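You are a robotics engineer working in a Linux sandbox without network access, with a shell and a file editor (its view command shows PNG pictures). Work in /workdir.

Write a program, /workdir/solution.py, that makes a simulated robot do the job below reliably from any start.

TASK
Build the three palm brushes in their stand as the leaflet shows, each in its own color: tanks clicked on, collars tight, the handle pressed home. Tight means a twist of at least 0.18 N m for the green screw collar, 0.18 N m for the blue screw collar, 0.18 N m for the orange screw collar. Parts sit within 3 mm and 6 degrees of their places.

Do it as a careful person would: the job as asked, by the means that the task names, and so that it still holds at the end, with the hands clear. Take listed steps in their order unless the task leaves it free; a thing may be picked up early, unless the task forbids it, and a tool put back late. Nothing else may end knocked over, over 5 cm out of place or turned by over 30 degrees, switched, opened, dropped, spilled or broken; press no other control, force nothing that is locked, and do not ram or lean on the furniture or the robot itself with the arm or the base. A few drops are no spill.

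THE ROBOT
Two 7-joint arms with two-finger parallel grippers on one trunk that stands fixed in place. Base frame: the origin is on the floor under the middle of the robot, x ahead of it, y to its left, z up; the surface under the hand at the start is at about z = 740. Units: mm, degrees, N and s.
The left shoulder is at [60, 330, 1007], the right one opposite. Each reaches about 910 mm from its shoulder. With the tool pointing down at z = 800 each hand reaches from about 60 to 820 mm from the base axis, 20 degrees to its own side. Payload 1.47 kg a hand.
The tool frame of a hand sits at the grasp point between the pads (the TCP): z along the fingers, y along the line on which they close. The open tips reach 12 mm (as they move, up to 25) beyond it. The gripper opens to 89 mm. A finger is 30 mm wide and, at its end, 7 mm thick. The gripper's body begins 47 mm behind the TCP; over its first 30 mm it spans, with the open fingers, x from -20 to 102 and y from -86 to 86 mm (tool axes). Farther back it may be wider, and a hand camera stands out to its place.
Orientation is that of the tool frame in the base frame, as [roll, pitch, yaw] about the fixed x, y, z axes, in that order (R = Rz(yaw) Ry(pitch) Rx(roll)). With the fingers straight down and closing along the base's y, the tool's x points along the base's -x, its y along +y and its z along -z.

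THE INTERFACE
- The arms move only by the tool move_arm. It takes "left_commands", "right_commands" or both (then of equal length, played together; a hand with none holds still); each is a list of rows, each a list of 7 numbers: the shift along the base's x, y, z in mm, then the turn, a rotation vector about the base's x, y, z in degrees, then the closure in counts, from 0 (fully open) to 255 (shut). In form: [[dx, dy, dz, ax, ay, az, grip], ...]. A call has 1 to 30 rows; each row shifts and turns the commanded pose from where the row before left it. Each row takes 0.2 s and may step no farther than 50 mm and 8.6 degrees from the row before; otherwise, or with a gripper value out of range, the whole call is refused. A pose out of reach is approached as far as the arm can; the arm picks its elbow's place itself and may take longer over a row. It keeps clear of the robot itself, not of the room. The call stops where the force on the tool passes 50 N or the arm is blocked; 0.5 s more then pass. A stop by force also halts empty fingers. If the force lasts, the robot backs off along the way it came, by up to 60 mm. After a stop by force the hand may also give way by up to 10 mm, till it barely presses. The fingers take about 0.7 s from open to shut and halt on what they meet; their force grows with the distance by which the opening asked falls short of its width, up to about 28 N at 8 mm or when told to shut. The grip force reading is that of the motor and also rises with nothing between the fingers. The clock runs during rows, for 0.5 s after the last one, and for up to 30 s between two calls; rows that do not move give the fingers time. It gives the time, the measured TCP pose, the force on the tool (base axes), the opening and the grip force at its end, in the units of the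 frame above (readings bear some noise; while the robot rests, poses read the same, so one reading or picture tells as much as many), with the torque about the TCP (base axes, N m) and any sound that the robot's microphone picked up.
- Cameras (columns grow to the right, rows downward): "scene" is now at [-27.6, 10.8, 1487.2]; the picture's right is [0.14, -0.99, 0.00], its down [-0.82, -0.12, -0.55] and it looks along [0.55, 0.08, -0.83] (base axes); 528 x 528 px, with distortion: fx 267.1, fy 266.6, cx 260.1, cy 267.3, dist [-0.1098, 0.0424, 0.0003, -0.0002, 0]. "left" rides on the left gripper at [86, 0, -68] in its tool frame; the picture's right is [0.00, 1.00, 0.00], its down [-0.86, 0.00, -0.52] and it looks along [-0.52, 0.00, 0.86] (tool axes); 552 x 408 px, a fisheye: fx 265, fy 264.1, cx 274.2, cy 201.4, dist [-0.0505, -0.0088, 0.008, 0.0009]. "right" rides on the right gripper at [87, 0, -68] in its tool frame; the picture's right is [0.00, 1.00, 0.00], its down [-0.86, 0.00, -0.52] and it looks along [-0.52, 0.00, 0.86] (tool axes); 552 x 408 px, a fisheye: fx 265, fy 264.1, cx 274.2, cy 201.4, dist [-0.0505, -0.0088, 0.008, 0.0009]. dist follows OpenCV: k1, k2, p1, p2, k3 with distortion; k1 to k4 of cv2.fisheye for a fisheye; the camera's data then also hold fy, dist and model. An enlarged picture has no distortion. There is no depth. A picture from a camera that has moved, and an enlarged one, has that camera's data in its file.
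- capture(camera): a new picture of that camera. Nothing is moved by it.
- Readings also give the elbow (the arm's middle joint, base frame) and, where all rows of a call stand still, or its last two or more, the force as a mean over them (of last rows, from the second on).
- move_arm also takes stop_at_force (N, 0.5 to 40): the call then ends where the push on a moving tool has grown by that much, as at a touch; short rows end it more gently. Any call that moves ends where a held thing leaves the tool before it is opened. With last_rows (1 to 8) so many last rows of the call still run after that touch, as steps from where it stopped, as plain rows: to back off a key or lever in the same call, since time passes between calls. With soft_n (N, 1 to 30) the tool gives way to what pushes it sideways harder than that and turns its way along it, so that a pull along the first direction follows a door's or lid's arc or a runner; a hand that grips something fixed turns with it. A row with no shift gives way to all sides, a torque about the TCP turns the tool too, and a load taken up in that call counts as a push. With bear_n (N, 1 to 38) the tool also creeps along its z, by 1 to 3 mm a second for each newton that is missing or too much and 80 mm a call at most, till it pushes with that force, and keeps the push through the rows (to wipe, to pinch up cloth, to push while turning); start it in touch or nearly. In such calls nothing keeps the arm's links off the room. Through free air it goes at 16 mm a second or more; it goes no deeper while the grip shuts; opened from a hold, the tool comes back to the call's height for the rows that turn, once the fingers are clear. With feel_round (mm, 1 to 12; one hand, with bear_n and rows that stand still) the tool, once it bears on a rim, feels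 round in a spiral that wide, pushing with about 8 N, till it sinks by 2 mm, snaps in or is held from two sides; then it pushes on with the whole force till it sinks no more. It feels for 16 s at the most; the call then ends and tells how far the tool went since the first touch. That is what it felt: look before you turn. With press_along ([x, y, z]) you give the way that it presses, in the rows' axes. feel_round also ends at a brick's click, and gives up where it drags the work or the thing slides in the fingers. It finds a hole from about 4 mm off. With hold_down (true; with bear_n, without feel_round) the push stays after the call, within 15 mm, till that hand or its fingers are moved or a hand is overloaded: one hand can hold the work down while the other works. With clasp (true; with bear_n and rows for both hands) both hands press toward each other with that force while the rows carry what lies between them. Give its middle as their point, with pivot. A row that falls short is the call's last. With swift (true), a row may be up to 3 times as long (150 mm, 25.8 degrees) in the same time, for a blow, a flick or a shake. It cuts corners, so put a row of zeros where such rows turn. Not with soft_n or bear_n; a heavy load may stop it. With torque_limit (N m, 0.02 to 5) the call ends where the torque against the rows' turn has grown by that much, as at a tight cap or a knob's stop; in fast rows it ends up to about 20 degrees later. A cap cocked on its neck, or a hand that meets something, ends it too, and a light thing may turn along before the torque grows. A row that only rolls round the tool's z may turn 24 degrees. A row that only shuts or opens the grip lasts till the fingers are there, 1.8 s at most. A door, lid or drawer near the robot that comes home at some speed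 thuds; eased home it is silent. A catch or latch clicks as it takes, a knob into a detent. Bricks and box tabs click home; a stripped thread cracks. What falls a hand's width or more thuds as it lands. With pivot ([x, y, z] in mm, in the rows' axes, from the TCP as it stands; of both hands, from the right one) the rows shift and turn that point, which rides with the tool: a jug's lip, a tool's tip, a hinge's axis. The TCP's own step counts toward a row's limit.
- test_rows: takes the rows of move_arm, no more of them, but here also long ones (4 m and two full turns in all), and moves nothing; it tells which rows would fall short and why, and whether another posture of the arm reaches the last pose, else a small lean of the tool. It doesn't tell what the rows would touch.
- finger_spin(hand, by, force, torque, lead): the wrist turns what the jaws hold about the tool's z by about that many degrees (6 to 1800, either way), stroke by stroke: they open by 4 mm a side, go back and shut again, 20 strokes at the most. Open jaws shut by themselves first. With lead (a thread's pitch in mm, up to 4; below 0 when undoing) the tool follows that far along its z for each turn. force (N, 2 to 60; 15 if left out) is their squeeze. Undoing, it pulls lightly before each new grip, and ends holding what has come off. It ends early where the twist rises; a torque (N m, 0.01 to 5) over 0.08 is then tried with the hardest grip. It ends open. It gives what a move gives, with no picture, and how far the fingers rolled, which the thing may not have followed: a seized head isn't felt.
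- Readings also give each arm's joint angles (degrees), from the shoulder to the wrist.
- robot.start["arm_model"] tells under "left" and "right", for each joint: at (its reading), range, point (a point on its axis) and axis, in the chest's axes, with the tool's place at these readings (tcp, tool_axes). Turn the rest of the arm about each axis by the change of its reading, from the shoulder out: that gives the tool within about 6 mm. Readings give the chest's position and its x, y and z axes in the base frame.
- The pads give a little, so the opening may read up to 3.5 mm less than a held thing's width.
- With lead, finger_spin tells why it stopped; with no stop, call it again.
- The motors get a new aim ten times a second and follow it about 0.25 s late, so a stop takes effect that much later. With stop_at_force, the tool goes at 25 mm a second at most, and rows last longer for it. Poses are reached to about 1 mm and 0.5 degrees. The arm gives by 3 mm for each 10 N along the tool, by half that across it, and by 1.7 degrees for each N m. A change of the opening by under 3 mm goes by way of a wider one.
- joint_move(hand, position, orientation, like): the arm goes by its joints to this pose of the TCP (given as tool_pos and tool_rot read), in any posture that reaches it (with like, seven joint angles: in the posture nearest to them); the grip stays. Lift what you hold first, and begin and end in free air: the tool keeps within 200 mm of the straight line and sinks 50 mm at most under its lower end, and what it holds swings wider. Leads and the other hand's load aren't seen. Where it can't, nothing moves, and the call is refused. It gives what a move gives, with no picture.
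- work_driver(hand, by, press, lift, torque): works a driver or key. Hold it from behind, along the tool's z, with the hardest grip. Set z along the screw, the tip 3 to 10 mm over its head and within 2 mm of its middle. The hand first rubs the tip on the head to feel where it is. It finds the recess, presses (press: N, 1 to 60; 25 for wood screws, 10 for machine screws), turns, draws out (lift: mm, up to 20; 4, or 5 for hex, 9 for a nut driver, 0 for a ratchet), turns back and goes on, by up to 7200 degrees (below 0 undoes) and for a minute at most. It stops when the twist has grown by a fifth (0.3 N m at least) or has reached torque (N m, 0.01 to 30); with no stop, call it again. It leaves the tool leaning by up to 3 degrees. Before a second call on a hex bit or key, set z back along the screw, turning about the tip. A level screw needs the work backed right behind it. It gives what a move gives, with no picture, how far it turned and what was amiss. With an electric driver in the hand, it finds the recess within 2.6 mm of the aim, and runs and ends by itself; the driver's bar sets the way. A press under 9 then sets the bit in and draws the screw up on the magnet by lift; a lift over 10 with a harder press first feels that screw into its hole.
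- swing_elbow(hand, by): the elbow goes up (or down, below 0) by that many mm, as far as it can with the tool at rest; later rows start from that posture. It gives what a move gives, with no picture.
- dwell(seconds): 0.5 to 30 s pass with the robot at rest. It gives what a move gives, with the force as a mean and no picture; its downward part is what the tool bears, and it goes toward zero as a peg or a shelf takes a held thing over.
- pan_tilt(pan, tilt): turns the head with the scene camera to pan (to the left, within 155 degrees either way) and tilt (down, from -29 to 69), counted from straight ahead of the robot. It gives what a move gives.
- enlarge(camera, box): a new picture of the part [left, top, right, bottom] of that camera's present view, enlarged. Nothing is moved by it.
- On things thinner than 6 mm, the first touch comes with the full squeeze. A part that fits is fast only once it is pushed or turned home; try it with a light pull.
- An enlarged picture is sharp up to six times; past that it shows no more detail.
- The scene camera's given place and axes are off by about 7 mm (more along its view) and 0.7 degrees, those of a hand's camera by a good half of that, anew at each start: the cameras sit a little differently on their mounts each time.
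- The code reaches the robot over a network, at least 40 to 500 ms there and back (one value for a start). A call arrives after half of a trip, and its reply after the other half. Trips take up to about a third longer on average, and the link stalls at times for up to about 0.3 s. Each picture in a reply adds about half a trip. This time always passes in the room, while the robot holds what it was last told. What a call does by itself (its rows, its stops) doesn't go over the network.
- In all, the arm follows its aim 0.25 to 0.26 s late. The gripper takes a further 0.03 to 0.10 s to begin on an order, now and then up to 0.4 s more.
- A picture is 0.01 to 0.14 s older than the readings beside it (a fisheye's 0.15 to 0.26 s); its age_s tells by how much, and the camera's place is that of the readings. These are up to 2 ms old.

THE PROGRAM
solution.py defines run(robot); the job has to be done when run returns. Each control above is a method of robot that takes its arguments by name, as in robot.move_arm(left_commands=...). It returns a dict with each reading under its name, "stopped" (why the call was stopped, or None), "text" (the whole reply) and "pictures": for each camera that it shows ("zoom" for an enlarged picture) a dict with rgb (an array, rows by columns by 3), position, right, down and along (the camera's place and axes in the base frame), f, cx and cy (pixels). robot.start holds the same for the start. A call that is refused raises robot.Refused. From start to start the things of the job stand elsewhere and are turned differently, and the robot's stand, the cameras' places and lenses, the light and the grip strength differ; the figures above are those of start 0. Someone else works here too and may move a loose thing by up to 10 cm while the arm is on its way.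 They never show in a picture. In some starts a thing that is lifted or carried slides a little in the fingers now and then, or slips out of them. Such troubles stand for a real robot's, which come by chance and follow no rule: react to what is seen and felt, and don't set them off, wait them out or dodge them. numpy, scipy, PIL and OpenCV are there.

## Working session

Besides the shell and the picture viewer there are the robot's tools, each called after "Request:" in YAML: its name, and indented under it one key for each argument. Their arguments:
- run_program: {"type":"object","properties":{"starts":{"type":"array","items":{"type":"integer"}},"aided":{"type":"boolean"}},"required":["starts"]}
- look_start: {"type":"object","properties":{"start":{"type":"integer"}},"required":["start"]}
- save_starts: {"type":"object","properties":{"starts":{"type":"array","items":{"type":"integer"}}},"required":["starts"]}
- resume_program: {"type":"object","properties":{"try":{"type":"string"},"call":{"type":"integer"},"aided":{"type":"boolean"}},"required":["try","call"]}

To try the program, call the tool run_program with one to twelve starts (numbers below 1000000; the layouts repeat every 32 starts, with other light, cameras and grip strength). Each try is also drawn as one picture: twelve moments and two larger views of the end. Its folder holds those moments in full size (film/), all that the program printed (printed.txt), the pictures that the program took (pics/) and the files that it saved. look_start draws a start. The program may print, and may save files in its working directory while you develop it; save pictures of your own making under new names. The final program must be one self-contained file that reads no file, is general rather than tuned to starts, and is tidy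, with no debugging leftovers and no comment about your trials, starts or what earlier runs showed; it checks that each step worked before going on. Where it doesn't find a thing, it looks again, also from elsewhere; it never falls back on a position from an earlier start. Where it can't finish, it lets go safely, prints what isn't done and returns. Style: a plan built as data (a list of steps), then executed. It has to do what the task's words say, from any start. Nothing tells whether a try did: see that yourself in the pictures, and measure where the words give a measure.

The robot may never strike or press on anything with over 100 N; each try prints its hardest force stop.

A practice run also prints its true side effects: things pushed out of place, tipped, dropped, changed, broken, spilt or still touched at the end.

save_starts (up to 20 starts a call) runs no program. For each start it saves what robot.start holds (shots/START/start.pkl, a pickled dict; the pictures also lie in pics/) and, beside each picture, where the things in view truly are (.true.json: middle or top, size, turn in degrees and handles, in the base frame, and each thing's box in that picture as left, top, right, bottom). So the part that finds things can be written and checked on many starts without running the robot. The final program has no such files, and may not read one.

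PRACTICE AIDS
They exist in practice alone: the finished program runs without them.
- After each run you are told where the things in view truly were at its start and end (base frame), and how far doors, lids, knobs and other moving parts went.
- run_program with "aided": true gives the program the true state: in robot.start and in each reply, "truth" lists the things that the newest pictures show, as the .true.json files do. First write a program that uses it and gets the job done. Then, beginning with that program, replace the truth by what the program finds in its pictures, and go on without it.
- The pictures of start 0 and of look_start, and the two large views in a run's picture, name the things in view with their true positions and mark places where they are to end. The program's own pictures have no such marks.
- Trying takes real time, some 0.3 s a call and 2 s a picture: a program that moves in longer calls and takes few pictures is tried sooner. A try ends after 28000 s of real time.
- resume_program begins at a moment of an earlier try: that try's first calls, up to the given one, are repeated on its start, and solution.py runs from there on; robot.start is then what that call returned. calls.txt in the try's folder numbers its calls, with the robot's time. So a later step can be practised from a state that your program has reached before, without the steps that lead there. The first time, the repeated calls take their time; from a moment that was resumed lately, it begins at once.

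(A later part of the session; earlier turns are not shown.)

```bash
cd /workdir && wc -l solution.py && ls src dev tools && grep -n "^def \|^class \|^    def " solution.py | head -200
```

```text
2614 solution.py
dev:
base0.py
cal0.py
cam0.py
chaos.py
collect1.py
exstat.py
far.py
held2.py
heldstat.py
hfit.py
hook.py
jm.py
lib.py
mock.py
mock_handle.py
old.py
paintstat.py
posts.py
posts2.py
prof0.py
seatstat.py
t.py
th.py
th2.py
tight.py
tight1.py
tight2.py
tight3.py
trace.py
ts.py
vprof.py

src:
a_head.py
b_geometry.py
c1_shapes.py
c2_kit.py
d1_camera.py
d2_stand.py
d3_fit.py
d4_survey.py
e_room.py
f_arm.py
g_bench.py
h_plan.py
i_scout.py
j_job.py

tools:
aim.py
build.sh
calls.py
endcheck.py
ends.py
ev.sh
excmp.py
lg.sh
margins.py
mk.sh
mont.py
pics.py
show.py
sub.py
truth.py
46:class Trouble(Exception):
50:def attempt(words, action, *arguments):
65:def vec(*values):
69:def unit(v):
73:def spin(rotvec):
78:def rotvec(matrix):
82:def angle(a, b):
86:def swing(a, b):
94:def heading(v):
98:def level(degrees):
103:def wrap(degrees):
107:def downward(yaw, lean=0.0, toward=0.0):
112:def lean_and_yaw(axes):
118:class Frame:
121:    def __init__(self, p, R=None):
126:    def along(cls, p, axis):
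130:    def axis(self):
134:    def yaw(self):
137:    def out(self, points):
140:    def into(self, points):
143:    def shifted(self, by):
146:    def turned(self, by, about):
150:    def inverse(self):
153:    def __matmul__(self, other):
165:class Lathe:
170:    def __init__(self, profile, at=(0.0, 0.0), stretch=(0.0, 0.0), drawn=True, painted=True):
182:    def contains(self, points, filled=False):
189:    def blocks(self, frame, margin):
199:    def faces(self):
205:    def edges(self, spacing):
218:    def surface(self, spacing):
228:class Shape:
231:    def __init__(self, *pieces):
243:    def edges(self):
247:    def surface(self):
250:    def blocked(self, points, eye, through=False):
257:    def sight(self, eye):
264:    def trace(self, eye):
330:class Part:
333:    def __init__(self, kind, color, frame, score=0.0, shows_from=None):
339:    def __str__(self):
342:    def at(self, frame):
345:    def shifted(self, by):
348:    def showing_from(self, height):
351:    def facing(self, y):
361:    def centre(self):
365:    def waist(self):
371:    def slack(self):
377:    def corners(self):
381:    def bottom(self):
385:    def tilt(self):
389:    def lies_flat(self):
394:    def matches(self, other):
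397:    def overlaps(self, other):
402:    def pieces(self):
407:    def blocks(self, margin=0.0):
410:    def balls(self):
414:    def sight(self, eye):
442:class View:
445:    def __init__(self, picture, camera, gains):
454:    def rgb(self):
459:    def hsv(self):
462:    def reduced(self, factor):
475:    def project(self, points):
479:    def rays(self, pixels):
483:    def hit(self, pixels, z):
488:    def scale(self, point):
492:    def shows(self, pixels, border=3):
497:    def hide(self, points, margin=3):
501:    def hue_near(self, color, within):
504:    def paint(self, name):
513:    def sheen(self, name):
520:    def tone(self):
525:    def gradient(self):
532:    def grain(self):
536:    def edge_maps(self):
546:    def shown_map(self):
549:    def paint_maps(self, name):
556:    def padded(self, *layers):
561:def patches(maps, layers, pixels, span):
568:def cover(image, pixels, value, margin):
575:def ramp(x, width):
579:def sample(image, pixels):
589:class Eye:
592:    def __init__(self, link, name, lens):
599:    def given(picture):
603:    def pixel(self, local):
616:    def look(self, camera, point, radius):
634:class Stand(Frame):
637:    def __init__(self, frame, home=None):
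641:    def frame_of(self, surface):
645:def seat_place(color, order):
649:def beyond(stand, points, surface):
654:def grounds_near(stand, point, margin):
661:def centre_and_area(rim):
667:def dots_in(view, color):
692:def stand_in(view):
702:def rough_gains(view):
714:def grey_gains(view, stand):
722:def solve_camera(views, stand, order, camera_doubt, stand_doubt):
728:    def unpack(x):
731:    def misses(x):
751:def slopes(function, x, step=0.02):
756:def solve_offset(tools, cameras):
766:def drawn(view, sight):
775:def nearest_edges(view, part, reach):
796:def fit(view, part, *rules, reaches=(3, 2, 1.2, 0.7, 0.5)):
823:def scores(view, part, span=0):
829:    def share(maps, spots, unseen, weights=1.0, layers=0):
850:def pointing(axis, within):
854:def bottom_at(z, within=0.1):
858:def scored(view, part):
863:def best_of(parts):
867:def slid(view, part, pixel, bottom):
873:def best_shift(view, part, within):
883:def coarse(view, shape, point):
894:def search(view, kind, color, pixel, stand, raised=0.0, guesses=()):
913:def can_rest(part, ground, stand, margin):
921:def settle(view, small, part, stand):
940:def track(view, part, within, *rules):
947:def in_fingers(view, tool, part):
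953:    def between(there):
956:    def unmoved(way):
960:    def fitted(start, *rules):
981:def leaflet_in(view, stand):
989:    def frame(place):
992:    def contrast(place, gap):
1004:def clues(view, paint, stand):
1021:def handle_in_holders(view, stand):
1026:    def turned(leg, *by):
1029:    def fitted(start):
1042:def parts_in(views, wanted, stand):
1064:def sort_out(sightings, wanted):
1077:class Block:
1080:    def __init__(self, frame, half):
1084:    def distance(self, points):
1092:class Cluster:
1095:    def __init__(self, frame, balls):
1100:    def distance(self, points):
1104:def nearby(blocks, point, within):
1108:def clearance(blocks, frame, balls, enough=30.0):
1121:def lattice(xs, ys, zs, radius=0.0):
1142:def tip_reach(opening):
1147:def finger_balls(opening):
1158:def hand_balls(opening):
1171:class Link:
1174:    def __init__(self, robot):
1179:    def __call__(self, control, **arguments):
1192:class Chain:
1195:    def __init__(self, model, chest):
1203:    def forward(self, joints):
1214:    def solve(self, joints, goal, rounds=8, elbow=None):
1231:    def allowed(self, joints):
1235:    def natural(joints):
1239:    def follow(self, joints, path):
1252:    def postures(self, goal):
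1266:    def limb_balls(self, joints):
1276:def sweep(start, goal, step, turn, long_way=False, bow=0.0):
1290:def rows_through(*corners, long_way=False, bow=0.0):
1304:def standoff(tool):
1308:def lifted(frame, height):
1312:class Router:
1315:    def __init__(self, arm, goal, blocks, opening, then):
1323:    def gap(self, frame, *enough):
1326:    def flies_high(self, frame):
1329:    def clear(self, *corners, **manner):
1339:    def posture_after(self, joints, path):
1345:    def ways_out(self, end, height, upright):
1355:    def routes(self):
1378:    def crossings(self, first, joints, last):
1401:class Arm:
1404:    def __init__(self, link, side):
1422:    def reading(self, name):
1426:    def tool(self):
1431:    def joints(self):
1435:    def opening(self):
1439:    def force(self):
1443:    def twist(self):
1447:    def rests(self):
1450:    def bearing(self, point):
1453:    def winding(self, tool):
1457:    def effort(self, tool):
1463:    def reaches(self, first, *then, at_ease=False):
1472:    def look(self, point, radius):
1482:    def commands(self, path):
1486:    def can_follow(self, path):
1492:    def play(self, path, still=0, **options):
1507:    def move(self, goal, step=20.0, turn=8.0, **options):
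1510:    def shift(self, by, **options):
1513:    def roll_room(self, way):
1518:    def roll(self, by, wait=0, **options):
1524:    def trim(self, goal, within=0.4, rounds=4):
1534:    def set_opening(self, opening):
1538:    def open(self, opening):
1543:    def shut(self):
1547:    def close_in(self, tool):
1555:    def back_off(self, still=0):
1562:    def balls(self, opening=None):
1566:    def blocks(self):
1571:    def route(self, goal, blocks, opening=None, then=()):
```

```bash
cd /workdir && dmesg 2>/dev/null | tail -20
```

```text
(no output)
```

```bash
cd /workdir && cat src/d1_camera.py && cat src/d3_fit.py
```

```text
# ------------------------------------------------------------------ cameras

# Hue, its tolerance, and the least and the greatest saturation. Tanks are pale.
PAINTS = {
    "red": (357, 12, 0.4, 1.1), "white": (0, 200, -0.1, 0.2), "wood": (35, 9, 0.3, 0.8),
    "green": (100, 25, 0.45, 1.1), "pale green": (92, 25, 0.15, 0.75),
    "blue": (217, 18, 0.45, 1.1), "pale blue": (213, 22, 0.14, 0.65),
    "orange": (22, 11, 0.6, 1.1), "pale orange": (27, 11, 0.25, 0.8),
}
TABLE_PAINTS = ("pale orange", "wood")
DIRECTIONS, MARGIN = 12, 65
CROSS = cv2.getStructuringElement(cv2.MORPH_CROSS, (3, 3))


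class View:
    """An enlarged picture with the true frame of its camera."""

    def __init__(self, picture, camera, gains):
        self.camera = camera
        self.f, self.centre = picture["f"], vec(picture["cx"], picture["cy"])
        self.raw = np.asarray(picture["rgb"])
        self.gains = gains
        self.hidden = np.zeros(self.raw.shape[:2], np.uint8)
        self.paints = {}

    @cached_property
    def rgb(self):
        balanced = self.raw.astype(np.float32) * (self.gains / self.gains.min()).astype(np.float32)
        return cv2.GaussianBlur(np.minimum(balanced / 255, 1), (0, 0), 0.8)

    @cached_property
    def hsv(self):
        return cv2.split(cv2.cvtColor(self.rgb, cv2.COLOR_RGB2HSV))

    def reduced(self, factor):
        """The same view with fewer pixels."""
        if factor > 0.8:
            return self
        size = round(len(self.raw) * factor)
        factor = size / len(self.raw)
        cx, cy = (self.centre + 0.5) * factor - 0.5
        rgb, hidden = (cv2.resize(image, None, fx=factor, fy=factor, interpolation=cv2.INTER_AREA)
                       for image in (self.raw, self.hidden))
        view = View(dict(rgb=rgb, f=self.f * factor, cx=cx, cy=cy), self.camera, self.gains)
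        view.hidden = hidden
        return view

    def project(self, points):
        local = self.camera.into(points)
        return local[..., :2] / np.maximum(local[..., 2:], 1) * self.f + self.centre

    def rays(self, pixels):
        flat = (np.asarray(pixels, float) - self.centre) / self.f
        return unit(np.concatenate([flat, np.ones_like(flat[..., :1])], axis=-1)) @ self.camera.R.T

    def hit(self, pixels, z):
        """Where the rays of these pixels meet the level z."""
        rays = self.rays(pixels)
        return self.camera.p + rays * (z - self.camera.p[2]) / np.minimum(rays[..., 2:], -1e-3)

    def scale(self, point):
        """Pixels per mm at a point."""
        return self.f / max(self.camera.into(point)[2], 20)

    def shows(self, pixels, border=3):
        rows, columns = self.hidden.shape
        inside = np.all((pixels >= border) & (pixels <= vec(columns, rows) - 1 - border), axis=-1)
        return inside & (sample(self.hidden, pixels) == 0)

    def hide(self, points, margin=3):
        """Leave out the part of the picture that the hull of these points covers."""
        cover(self.hidden, self.project(points), 255, margin)

    def hue_near(self, color, within):
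        return np.abs(wrap(self.hsv[0] - PAINTS[color][0])) < within

    def paint(self, name):
        """From 0 to 1, how much each pixel looks like this paint."""
        if name not in self.paints:
            (hue, saturation, value), (middle, tolerance, low, high) = self.hsv, PAINTS[name]
            darkest = min(1.15 * np.quantile(value, 0.3), 0.8) if name == "white" else 0.08
            self.paints[name] = (ramp(tolerance - np.abs(wrap(hue - middle)), 4) * ramp(value - darkest, 0.1)
                                 * ramp(saturation - low, 0.1) * ramp(high - saturation, 0.1))
        return self.paints[name]

    def sheen(self, name):
        """From 0 to 1, how much each pixel looks like this paint under glare, which pales it and shifts its hue."""
        (hue, saturation, value), (middle, tolerance, *_) = self.hsv, PAINTS[name]
        tolerance = tolerance + 18 * ramp(value - 0.95, 0.06)
        return ramp(tolerance - np.abs(wrap(hue - middle)), 4) * ramp(value - 0.6, 0.1) * ramp(saturation - 0.2, 0.1)

    @cached_property
    def tone(self):
        """The picture on a scale where steps count alike in light and in shade."""
        return np.log(self.rgb + 0.15)

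    @cached_property
    def gradient(self):
        """Strength and direction of the edge at each pixel."""
        dx, dy = (cv2.Sobel(self.tone, cv2.CV_32F, *order, scale=1 / 8) for order in ((1, 0), (0, 1)))
        xx, yy, xy = (np.sum(product, axis=2) for product in (dx * dx, dy * dy, dx * dy))
        return np.sqrt(np.hypot(xx - yy, 2 * xy)), np.arctan2(2 * xy, xx - yy) / 2

    @cached_property
    def grain(self):
        return max(0.012, 2.5 * float(np.median(self.gradient[0])))

    @cached_property
    def edge_maps(self):
        """For faint and for bold edges, and for each direction: whether one runs nearby, from 0 to 1."""
        strength, direction = self.gradient
        crest = strength / cv2.dilate(strength + 1e-6, np.ones((5, 5)))
        facing = [np.minimum(1.5 * crest, 1) * cv2.pow(np.cos(direction - np.pi * i / DIRECTIONS), 14)
                  for i in range(DIRECTIONS)]
        return self.padded(*(cv2.dilate(way * strength ** 2 / (strength ** 2 + least ** 2), CROSS)
                             for least in (self.grain, self.grain + 0.02) for way in facing))

    @cached_property
    def shown_map(self):
        return self.padded(np.float32(1))

    def paint_maps(self, name):
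        """Where the paint shows plainly, and where it may also be under glare."""
        if (name, MARGIN) not in self.paints:
            sheen = 0.6 * self.sheen(name) * (name != "white")
            self.paints[name, MARGIN] = self.padded(self.paint(name), np.maximum(self.paint(name), sheen))
        return self.paints[name, MARGIN]

    def padded(self, *layers):
        """Maps that are 0 where the picture is hidden, and in a margin round it."""
        return np.array([np.pad(layer * (self.hidden == 0), MARGIN) for layer in layers], np.float32)


def patches(maps, layers, pixels, span):
    """The values of padded maps round each pixel: every second one, span of them each way."""
    windows = np.lib.stride_tricks.sliding_window_view(maps, (4 * span + 1,) * 2, axis=(1, 2))[..., ::2, ::2]
    x, y = np.clip(np.round(pixels).astype(int) + MARGIN - 2 * span, 0, np.array(windows.shape[2:0:-1]) - 1).T
    return windows[layers, y, x].reshape(len(pixels), (2 * span + 1) ** 2)


def cover(image, pixels, value, margin):
    """Fill the hull of these pixels, and a margin round it."""
    hull = cv2.convexHull(np.clip(pixels, -5000, 5000).astype(np.int32))
    cv2.fillConvexPoly(image, hull, value)
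    cv2.polylines(image, [hull], True, value, 2 * margin + 1)


def ramp(x, width):
    return np.clip(x / width + 0.5, 0, 1).astype(np.float32)


def sample(image, pixels):
    """Bilinear values of an image at pixels of any shape."""
    pixels = np.asarray(pixels, np.float32)
    if pixels.size == 0:
        return np.zeros(pixels.shape[:-1] + image.shape[2:], image.dtype)
    grid = pixels.reshape(len(pixels) if pixels.ndim > 1 else 1, -1, 2)
    values = cv2.remap(image, grid, None, cv2.INTER_LINEAR, borderMode=cv2.BORDER_REPLICATE)
    return values.reshape(pixels.shape[:-1] + image.shape[2:])


class Eye:
    """A camera, with the correction of its given place and of its color cast."""

    def __init__(self, link, name, lens):
        self.link, self.name, self.lens = link, name, lens
        self.correction = Frame(np.zeros(3))    # in the camera's axes
        self.offset = np.zeros(3)               # in the base's axes
        self.gains = np.ones(3)

    @staticmethod
    def given(picture):
        axes = np.array([picture["right"], picture["down"], picture["along"]]).T
        return Frame(picture["position"], Rotation.from_matrix(axes).as_matrix())

    def pixel(self, local):
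        """Where points given in the camera's axes lie in its plain picture."""
        lens = self.lens
        flat = local[:, :2] / np.maximum(local[:, 2:], 1)
        r = np.maximum(norm(flat, axis=1, keepdims=True), 1e-9)
        k = lens.get("dist", np.zeros(4))
        if lens.get("model") == "fisheye":
            a = np.arctan(r)
            flat = flat / r * a * (1 + k[0] * a ** 2 + k[1] * a ** 4 + k[2] * a ** 6 + k[3] * a ** 8)
        else:
            flat = flat * (1 + k[0] * r ** 2 + k[1] * r ** 4)
        return flat * vec(lens["f"], lens.get("fy", lens["f"])) + vec(lens["cx"], lens["cy"])

    def look(self, camera, point, radius):
        """An enlarged view of what lies within radius of a point, the camera being about here."""
        local = camera.into(point)
        pixels = self.pixel(local + radius * np.array([[1, 0, 0], [-1, 0, 0], [0, 1, 0], [0, -1, 0]]))
        rows, columns = np.shape(self.lens["rgb"])[:2]
        low, high = pixels.min(axis=0), pixels.max(axis=0)
        half = np.clip((high - low).max() / 2, columns / 13, min(rows, columns) / 2)
        middle = np.clip((low + high) / 2, half, vec(columns, rows) - half)
        box = np.r_[middle - half, middle + half].round().astype(int).tolist()
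        picture = self.link("enlarge", camera=self.name, box=box)["pictures"]["zoom"]
        return View(picture, self.given(picture).shifted(self.offset) @ self.correction, self.gains)
# ------------------------------------------------------------------ fitting parts to pictures


def drawn(view, sight):
    """The pixels of the edge points, and the direction across each edge."""
    pixels = view.project(sight.points)
    along = unit(view.project(sight.points + sight.tangents * 0.1) - pixels)
    across = along[:, ::-1] * [1, -1]
    outward = view.project(sight.points + sight.outward * 0.1) - pixels
    return pixels, across * np.where(np.sum(across * outward, axis=1, keepdims=True) < 0, -1, 1)


def nearest_edges(view, part, reach):
    """For the part's edge points, the lines in the picture on which they should lie."""
    sight = part.sight(view.camera.p)
    pixels, across = drawn(view, sight)
    span = max(reach * view.scale(part.centre), 2.0)
    steps = np.arange(-np.ceil(span) - 2, np.ceil(span) + 3)
    probes = pixels[:, None] + across[:, None] * steps[:, None]
    tone, paint = sample(view.tone, probes), sample(view.paint(part.paint), probes)
    strength = norm(tone[:, 2:] - tone[:, :-2], axis=2) / 2
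    before, here, after = strength[:, :-2], strength[:, 1:-1], strength[:, 2:]
    leaving = (paint[:, :-4] - paint[:, 4:]) * sight.rimmed[:, None]
    merit = (np.sqrt(here) * (here >= before) * (here > after) * np.exp(leaving)
             * np.exp(-(steps[2:-2] / span) ** 2 * 1.5))
    best = np.arange(len(pixels)), merit.argmax(axis=1)
    before, here, after = before[best], here[best], after[best]
    offset = steps[2:-2][best[1]] + (after - before) / np.maximum(4 * here - 2 * before - 2 * after, 1e-6)
    weights = sight.weights * here ** 2 / (here ** 2 + view.grain ** 2) * view.shows(pixels)
    good = (merit[best] > 0) & (weights > 0)
    return sight.points[good], across[good], (np.sum(pixels * across, axis=1) + offset)[good], weights[good]


def fit(view, part, *rules, reaches=(3, 2, 1.2, 0.7, 0.5)):
    """Move a part till its edges lie on those of the picture. Rules give further misses to keep small."""
    for reach in reaches:
        points, across, lines, weights = nearest_edges(view, part, reach)
        if len(points) < 8:
            break
        start, local, scale = part, part.frame.into(points), view.scale(part.centre)
        blur = max(0.5 / scale, 0.12)

        def moved(x):
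            return start.at(start.frame.turned(x[3:], start.centre).shifted(x[:3]))

        def misses(x):
            there = moved(x)
            gaps = (np.sum(view.project(there.frame.out(local)) * across, axis=1) - lines) / scale
            return np.concatenate([gaps, x / 10] + [np.ravel(rule(there)) for rule in rules])

        here, slope, x = misses(np.zeros(6)), slopes(misses, np.zeros(6)), np.zeros(6)
        trust = np.ones(len(here))
        for softness in (1, 0.5, 0.3):
            gaps = (here + slope @ x)[:len(points)]
            trust[:len(points)] = 30 * weights / blur ** 2 / (1 + (gaps / max(softness * reach, blur)) ** 2) ** 2
            x = -np.linalg.solve(slope.T * trust @ slope, slope.T * trust @ here)
        part = moved(x)
    return part


def scores(view, part, span=0):
    """From 0 to 1, how well the part matches when shifted by up to span steps of two pixels each way."""
    sight = part.sight(view.camera.p)
    pixels, across = drawn(view, sight)
    facing = np.arctan2(across[:, 1], across[:, 0])

    def share(maps, spots, unseen, weights=1.0, layers=0):
        weights = np.ones(len(spots), np.float32) * np.float32(weights)
        weights /= np.maximum(weights.sum(axis=-1, keepdims=True), 1e-9)
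        shown = weights @ patches(view.shown_map, 0, spots, span)
        missing = 0.3 * (1 - shown)
        return (weights @ patches(maps, layers, spots, span) + missing * unseen) / (shown + missing)

    layers = np.round(facing / np.pi * DIRECTIONS).astype(int) % DIRECTIONS + DIRECTIONS * sight.outer
    sectors = np.cos(facing - np.arange(4)[:, None] * np.pi / 4) ** 4
    edges = share(view.edge_maps, pixels, 0.2, sectors * sight.weights, layers)
    paint, loose = view.paint_maps(part.paint), part.shows_from is None
    body = share(paint, view.project(sight.body), 0.7, layers=int(loose))
    score = (edges.mean(axis=0) + edges.min(axis=0)) / 2 * (0.2 + 0.8 * np.minimum(body / 0.75, 1))
    if loose and part.paint not in TABLE_PAINTS:    # its paint must end where it ends
        rim = pixels + across * max(2.5, 1.5 * view.scale(part.centre))
        bare = len(sight.bare) / (len(sight.bare) + len(sight.body))
        score *= 1 - 0.6 * share(paint, rim[sight.rimmed], 0, sight.weights[sight.rimmed])
        score *= 1 - bare * share(paint, view.project(sight.bare), 0, layers=1)
    return score


def pointing(axis, within):
    return lambda part: np.degrees(part.frame.axis - axis) / within


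def bottom_at(z, within=0.1):
    return lambda part: (part.bottom - z) / within


def scored(view, part):
    part.score = float(scores(view, part)[0])
    return part


def best_of(parts):
    return max(parts, key=lambda part: part.score)


def slid(view, part, pixel, bottom):
    """The part with its middle on a pixel's ray and its lowest point at a height."""
    above = part.centre[2] - part.bottom
    return part.shifted(view.hit(pixel, bottom + above) - part.centre)


def best_shift(view, part, within):
    """The part moved on its level, by up to within mm, to where it matches best."""
    span = min(int(within * view.scale(part.centre) / 2) + 1, MARGIN // 4)
    found = scores(view, part, span)
    shift = 2 * (vec(*divmod(found.argmax(), 2 * span + 1))[::-1] - span)
    part = slid(view, part, view.project(part.centre) + shift, part.bottom)
    part.score = found.max()
    return part


def coarse(view, shape, point):
    return view.reduced(max(32 / shape.bound, 0.9) / view.scale(point))


ATTITUDES = [Frame.along(np.zeros(3), spin(level(360 * i / count) * tilt) @ UP)
             for tilt, count in ((0, 1), (180, 1), (22, 8), (42, 12), (66, 12), (90, 24), (114, 12),
                                 (138, 10), (158, 6))
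             for i in range(count)]
FALLEN_OVER = [Frame(np.zeros(3), spin(UP * yaw) @ spin([tilt, 0, 0])) for yaw in range(0, 360, 6) for tilt in (88, 65)]


def search(view, kind, color, pixel, stand, raised=0.0, guesses=()):
    """The pose in which a part at about this pixel matches best. It may be raised to a given height."""
    shape = SHAPES[kind]
    point = view.hit(pixel, max(BOARD_Z, raised) + shape.round * shape.height / 2)
    small = coarse(view, shape, point)
    tries = []
    for frame in [*(ATTITUDES if shape.round else FALLEN_OVER), *guesses]:
        part = Part(kind, color, frame, shows_from=0 if raised else None)
        ground = min(grounds_near(stand, point, 0 if part.lies_flat else shape.bound))
        part = slid(view, part, pixel, max(ground, raised))
        if not shape.round:     # the pixel is on the handle's bar
            part = part.shifted(view.hit(pixel, part.waist[2]) - part.waist)
        tries.append(best_shift(small, part, 0.6 * shape.bound))
    best = sorted(tries, key=lambda part: -part.score)[:6]
    if best[0].score < 0.3:
        return best[0]
    return best_of(settle(view, small, part, stand) for part in {tries[0], *best} if part.score > 0.7 * best[0].score)


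def can_rest(part, ground, stand, margin):
    """Whether the ground lies under the part's foot, and nothing higher is in the part's way."""
    heights = part.corners[:, 2]
    sunk = any(np.any((beyond(stand, part.corners, surface) < -margin) & (heights < surface.top - 4))
               for surface in (BOARD, PLATE))
    return not sunk and ground in grounds_near(stand, part.corners[heights < ground + 1.5].mean(axis=0), margin)


def settle(view, small, part, stand):
    """Fit a loose part, first freely and then resting on the ground that is under it."""
    level_rules = [pointing(part.frame.axis, 0.1)] if abs(part.frame.axis[2]) > 0.9999 else []
    rough = bottom_at(part.bottom, 8)
    part = fit(small, part, rough, *level_rules, reaches=(4, 3, 2, 1))
    part = fit(view, part, rough, *level_rules, reaches=(1.5, 0.7))
    scale, bottom = view.scale(part.centre), part.bottom
    doubt = 3 + 0.6 * view.f / scale ** 2 / part.shape.bound
    for ground in sorted((TABLE_Z, BOARD_Z, PLATE_Z), key=lambda z: abs(z - bottom)):
        there = slid(view, part, view.project(part.centre), ground)
        if abs(ground - bottom) < doubt and can_rest(there, ground, stand, 1.5 + 3 / scale):
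            part = fit(view, there, bottom_at(ground), *level_rules, reaches=(0.8, 0.5))
            propped = len(grounds_near(stand, part.centre, part.shape.bound)) > 1
            scored(view, part).score += 0.05 * len(level_rules) - 0.06 * (not part.lies_flat and not propped)
            return part
    scored(view, part).score -= 0.08
    return part


def track(view, part, within, *rules):
    """Fit a part that is known to lie about so, up to within mm off."""
    small = coarse(view, part.shape, part.centre)
    part = fit(small, best_shift(small, part, within), *rules, reaches=(3, 1.5))
    return scored(view, fit(view, part, *rules, reaches=(1.5, 0.8, 0.5)))


def in_fingers(view, tool, part):
    """Fit a held part, which may have slid or turned between the pads."""
    x, y, z = tool.R.T
    part, small = part.showing_from(0), coarse(view, part.shape, part.centre)
    along_pads = [2] if part.shape.round else np.argsort(np.abs(y @ part.frame.R))[:2]

    def between(there):
        return (there.waist - tool.p) @ y / 0.7, *np.degrees(y @ there.frame.R[:, along_pads]) / 0.7

    def unmoved(way):
        return lambda there: ((there.centre - part.centre) @ unit(way) / 0.12,
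                              *np.degrees(there.frame.axis - part.frame.axis) / 0.7)

    def fitted(start, *rules):
        rough = fit(small, start, between, *rules)
        return scored(view, fit(view, rough, between, *rules, reaches=(1.2, 0.7, 0.5)))

    found = fitted(part, unmoved(view.camera.p - part.centre))
    if norm(found.centre - part.centre) > 1.2:      # then it has most likely slid straight down
        found = fitted(found, unmoved(np.cross(y, UP)))
    starts = [scored(small, part.at(part.frame.turned(y * turn, tool.p + 15 * z).shifted(x * across + z * along)))
              for turn in range(-20, 21, 10) for across in range(-9, 10, 3) for along in range(-6, 13, 3)]
    starts.sort(key=lambda start: -start.score)
    free = best_of(map(fitted, [found] + starts[:4]))
    depth = abs((free.centre - found.centre) @ unit(view.camera.p - part.centre)) / part.shape.bound
    return (free if free.score > found.score + 0.05 + 0.33 * depth else found).showing_from(None)
```

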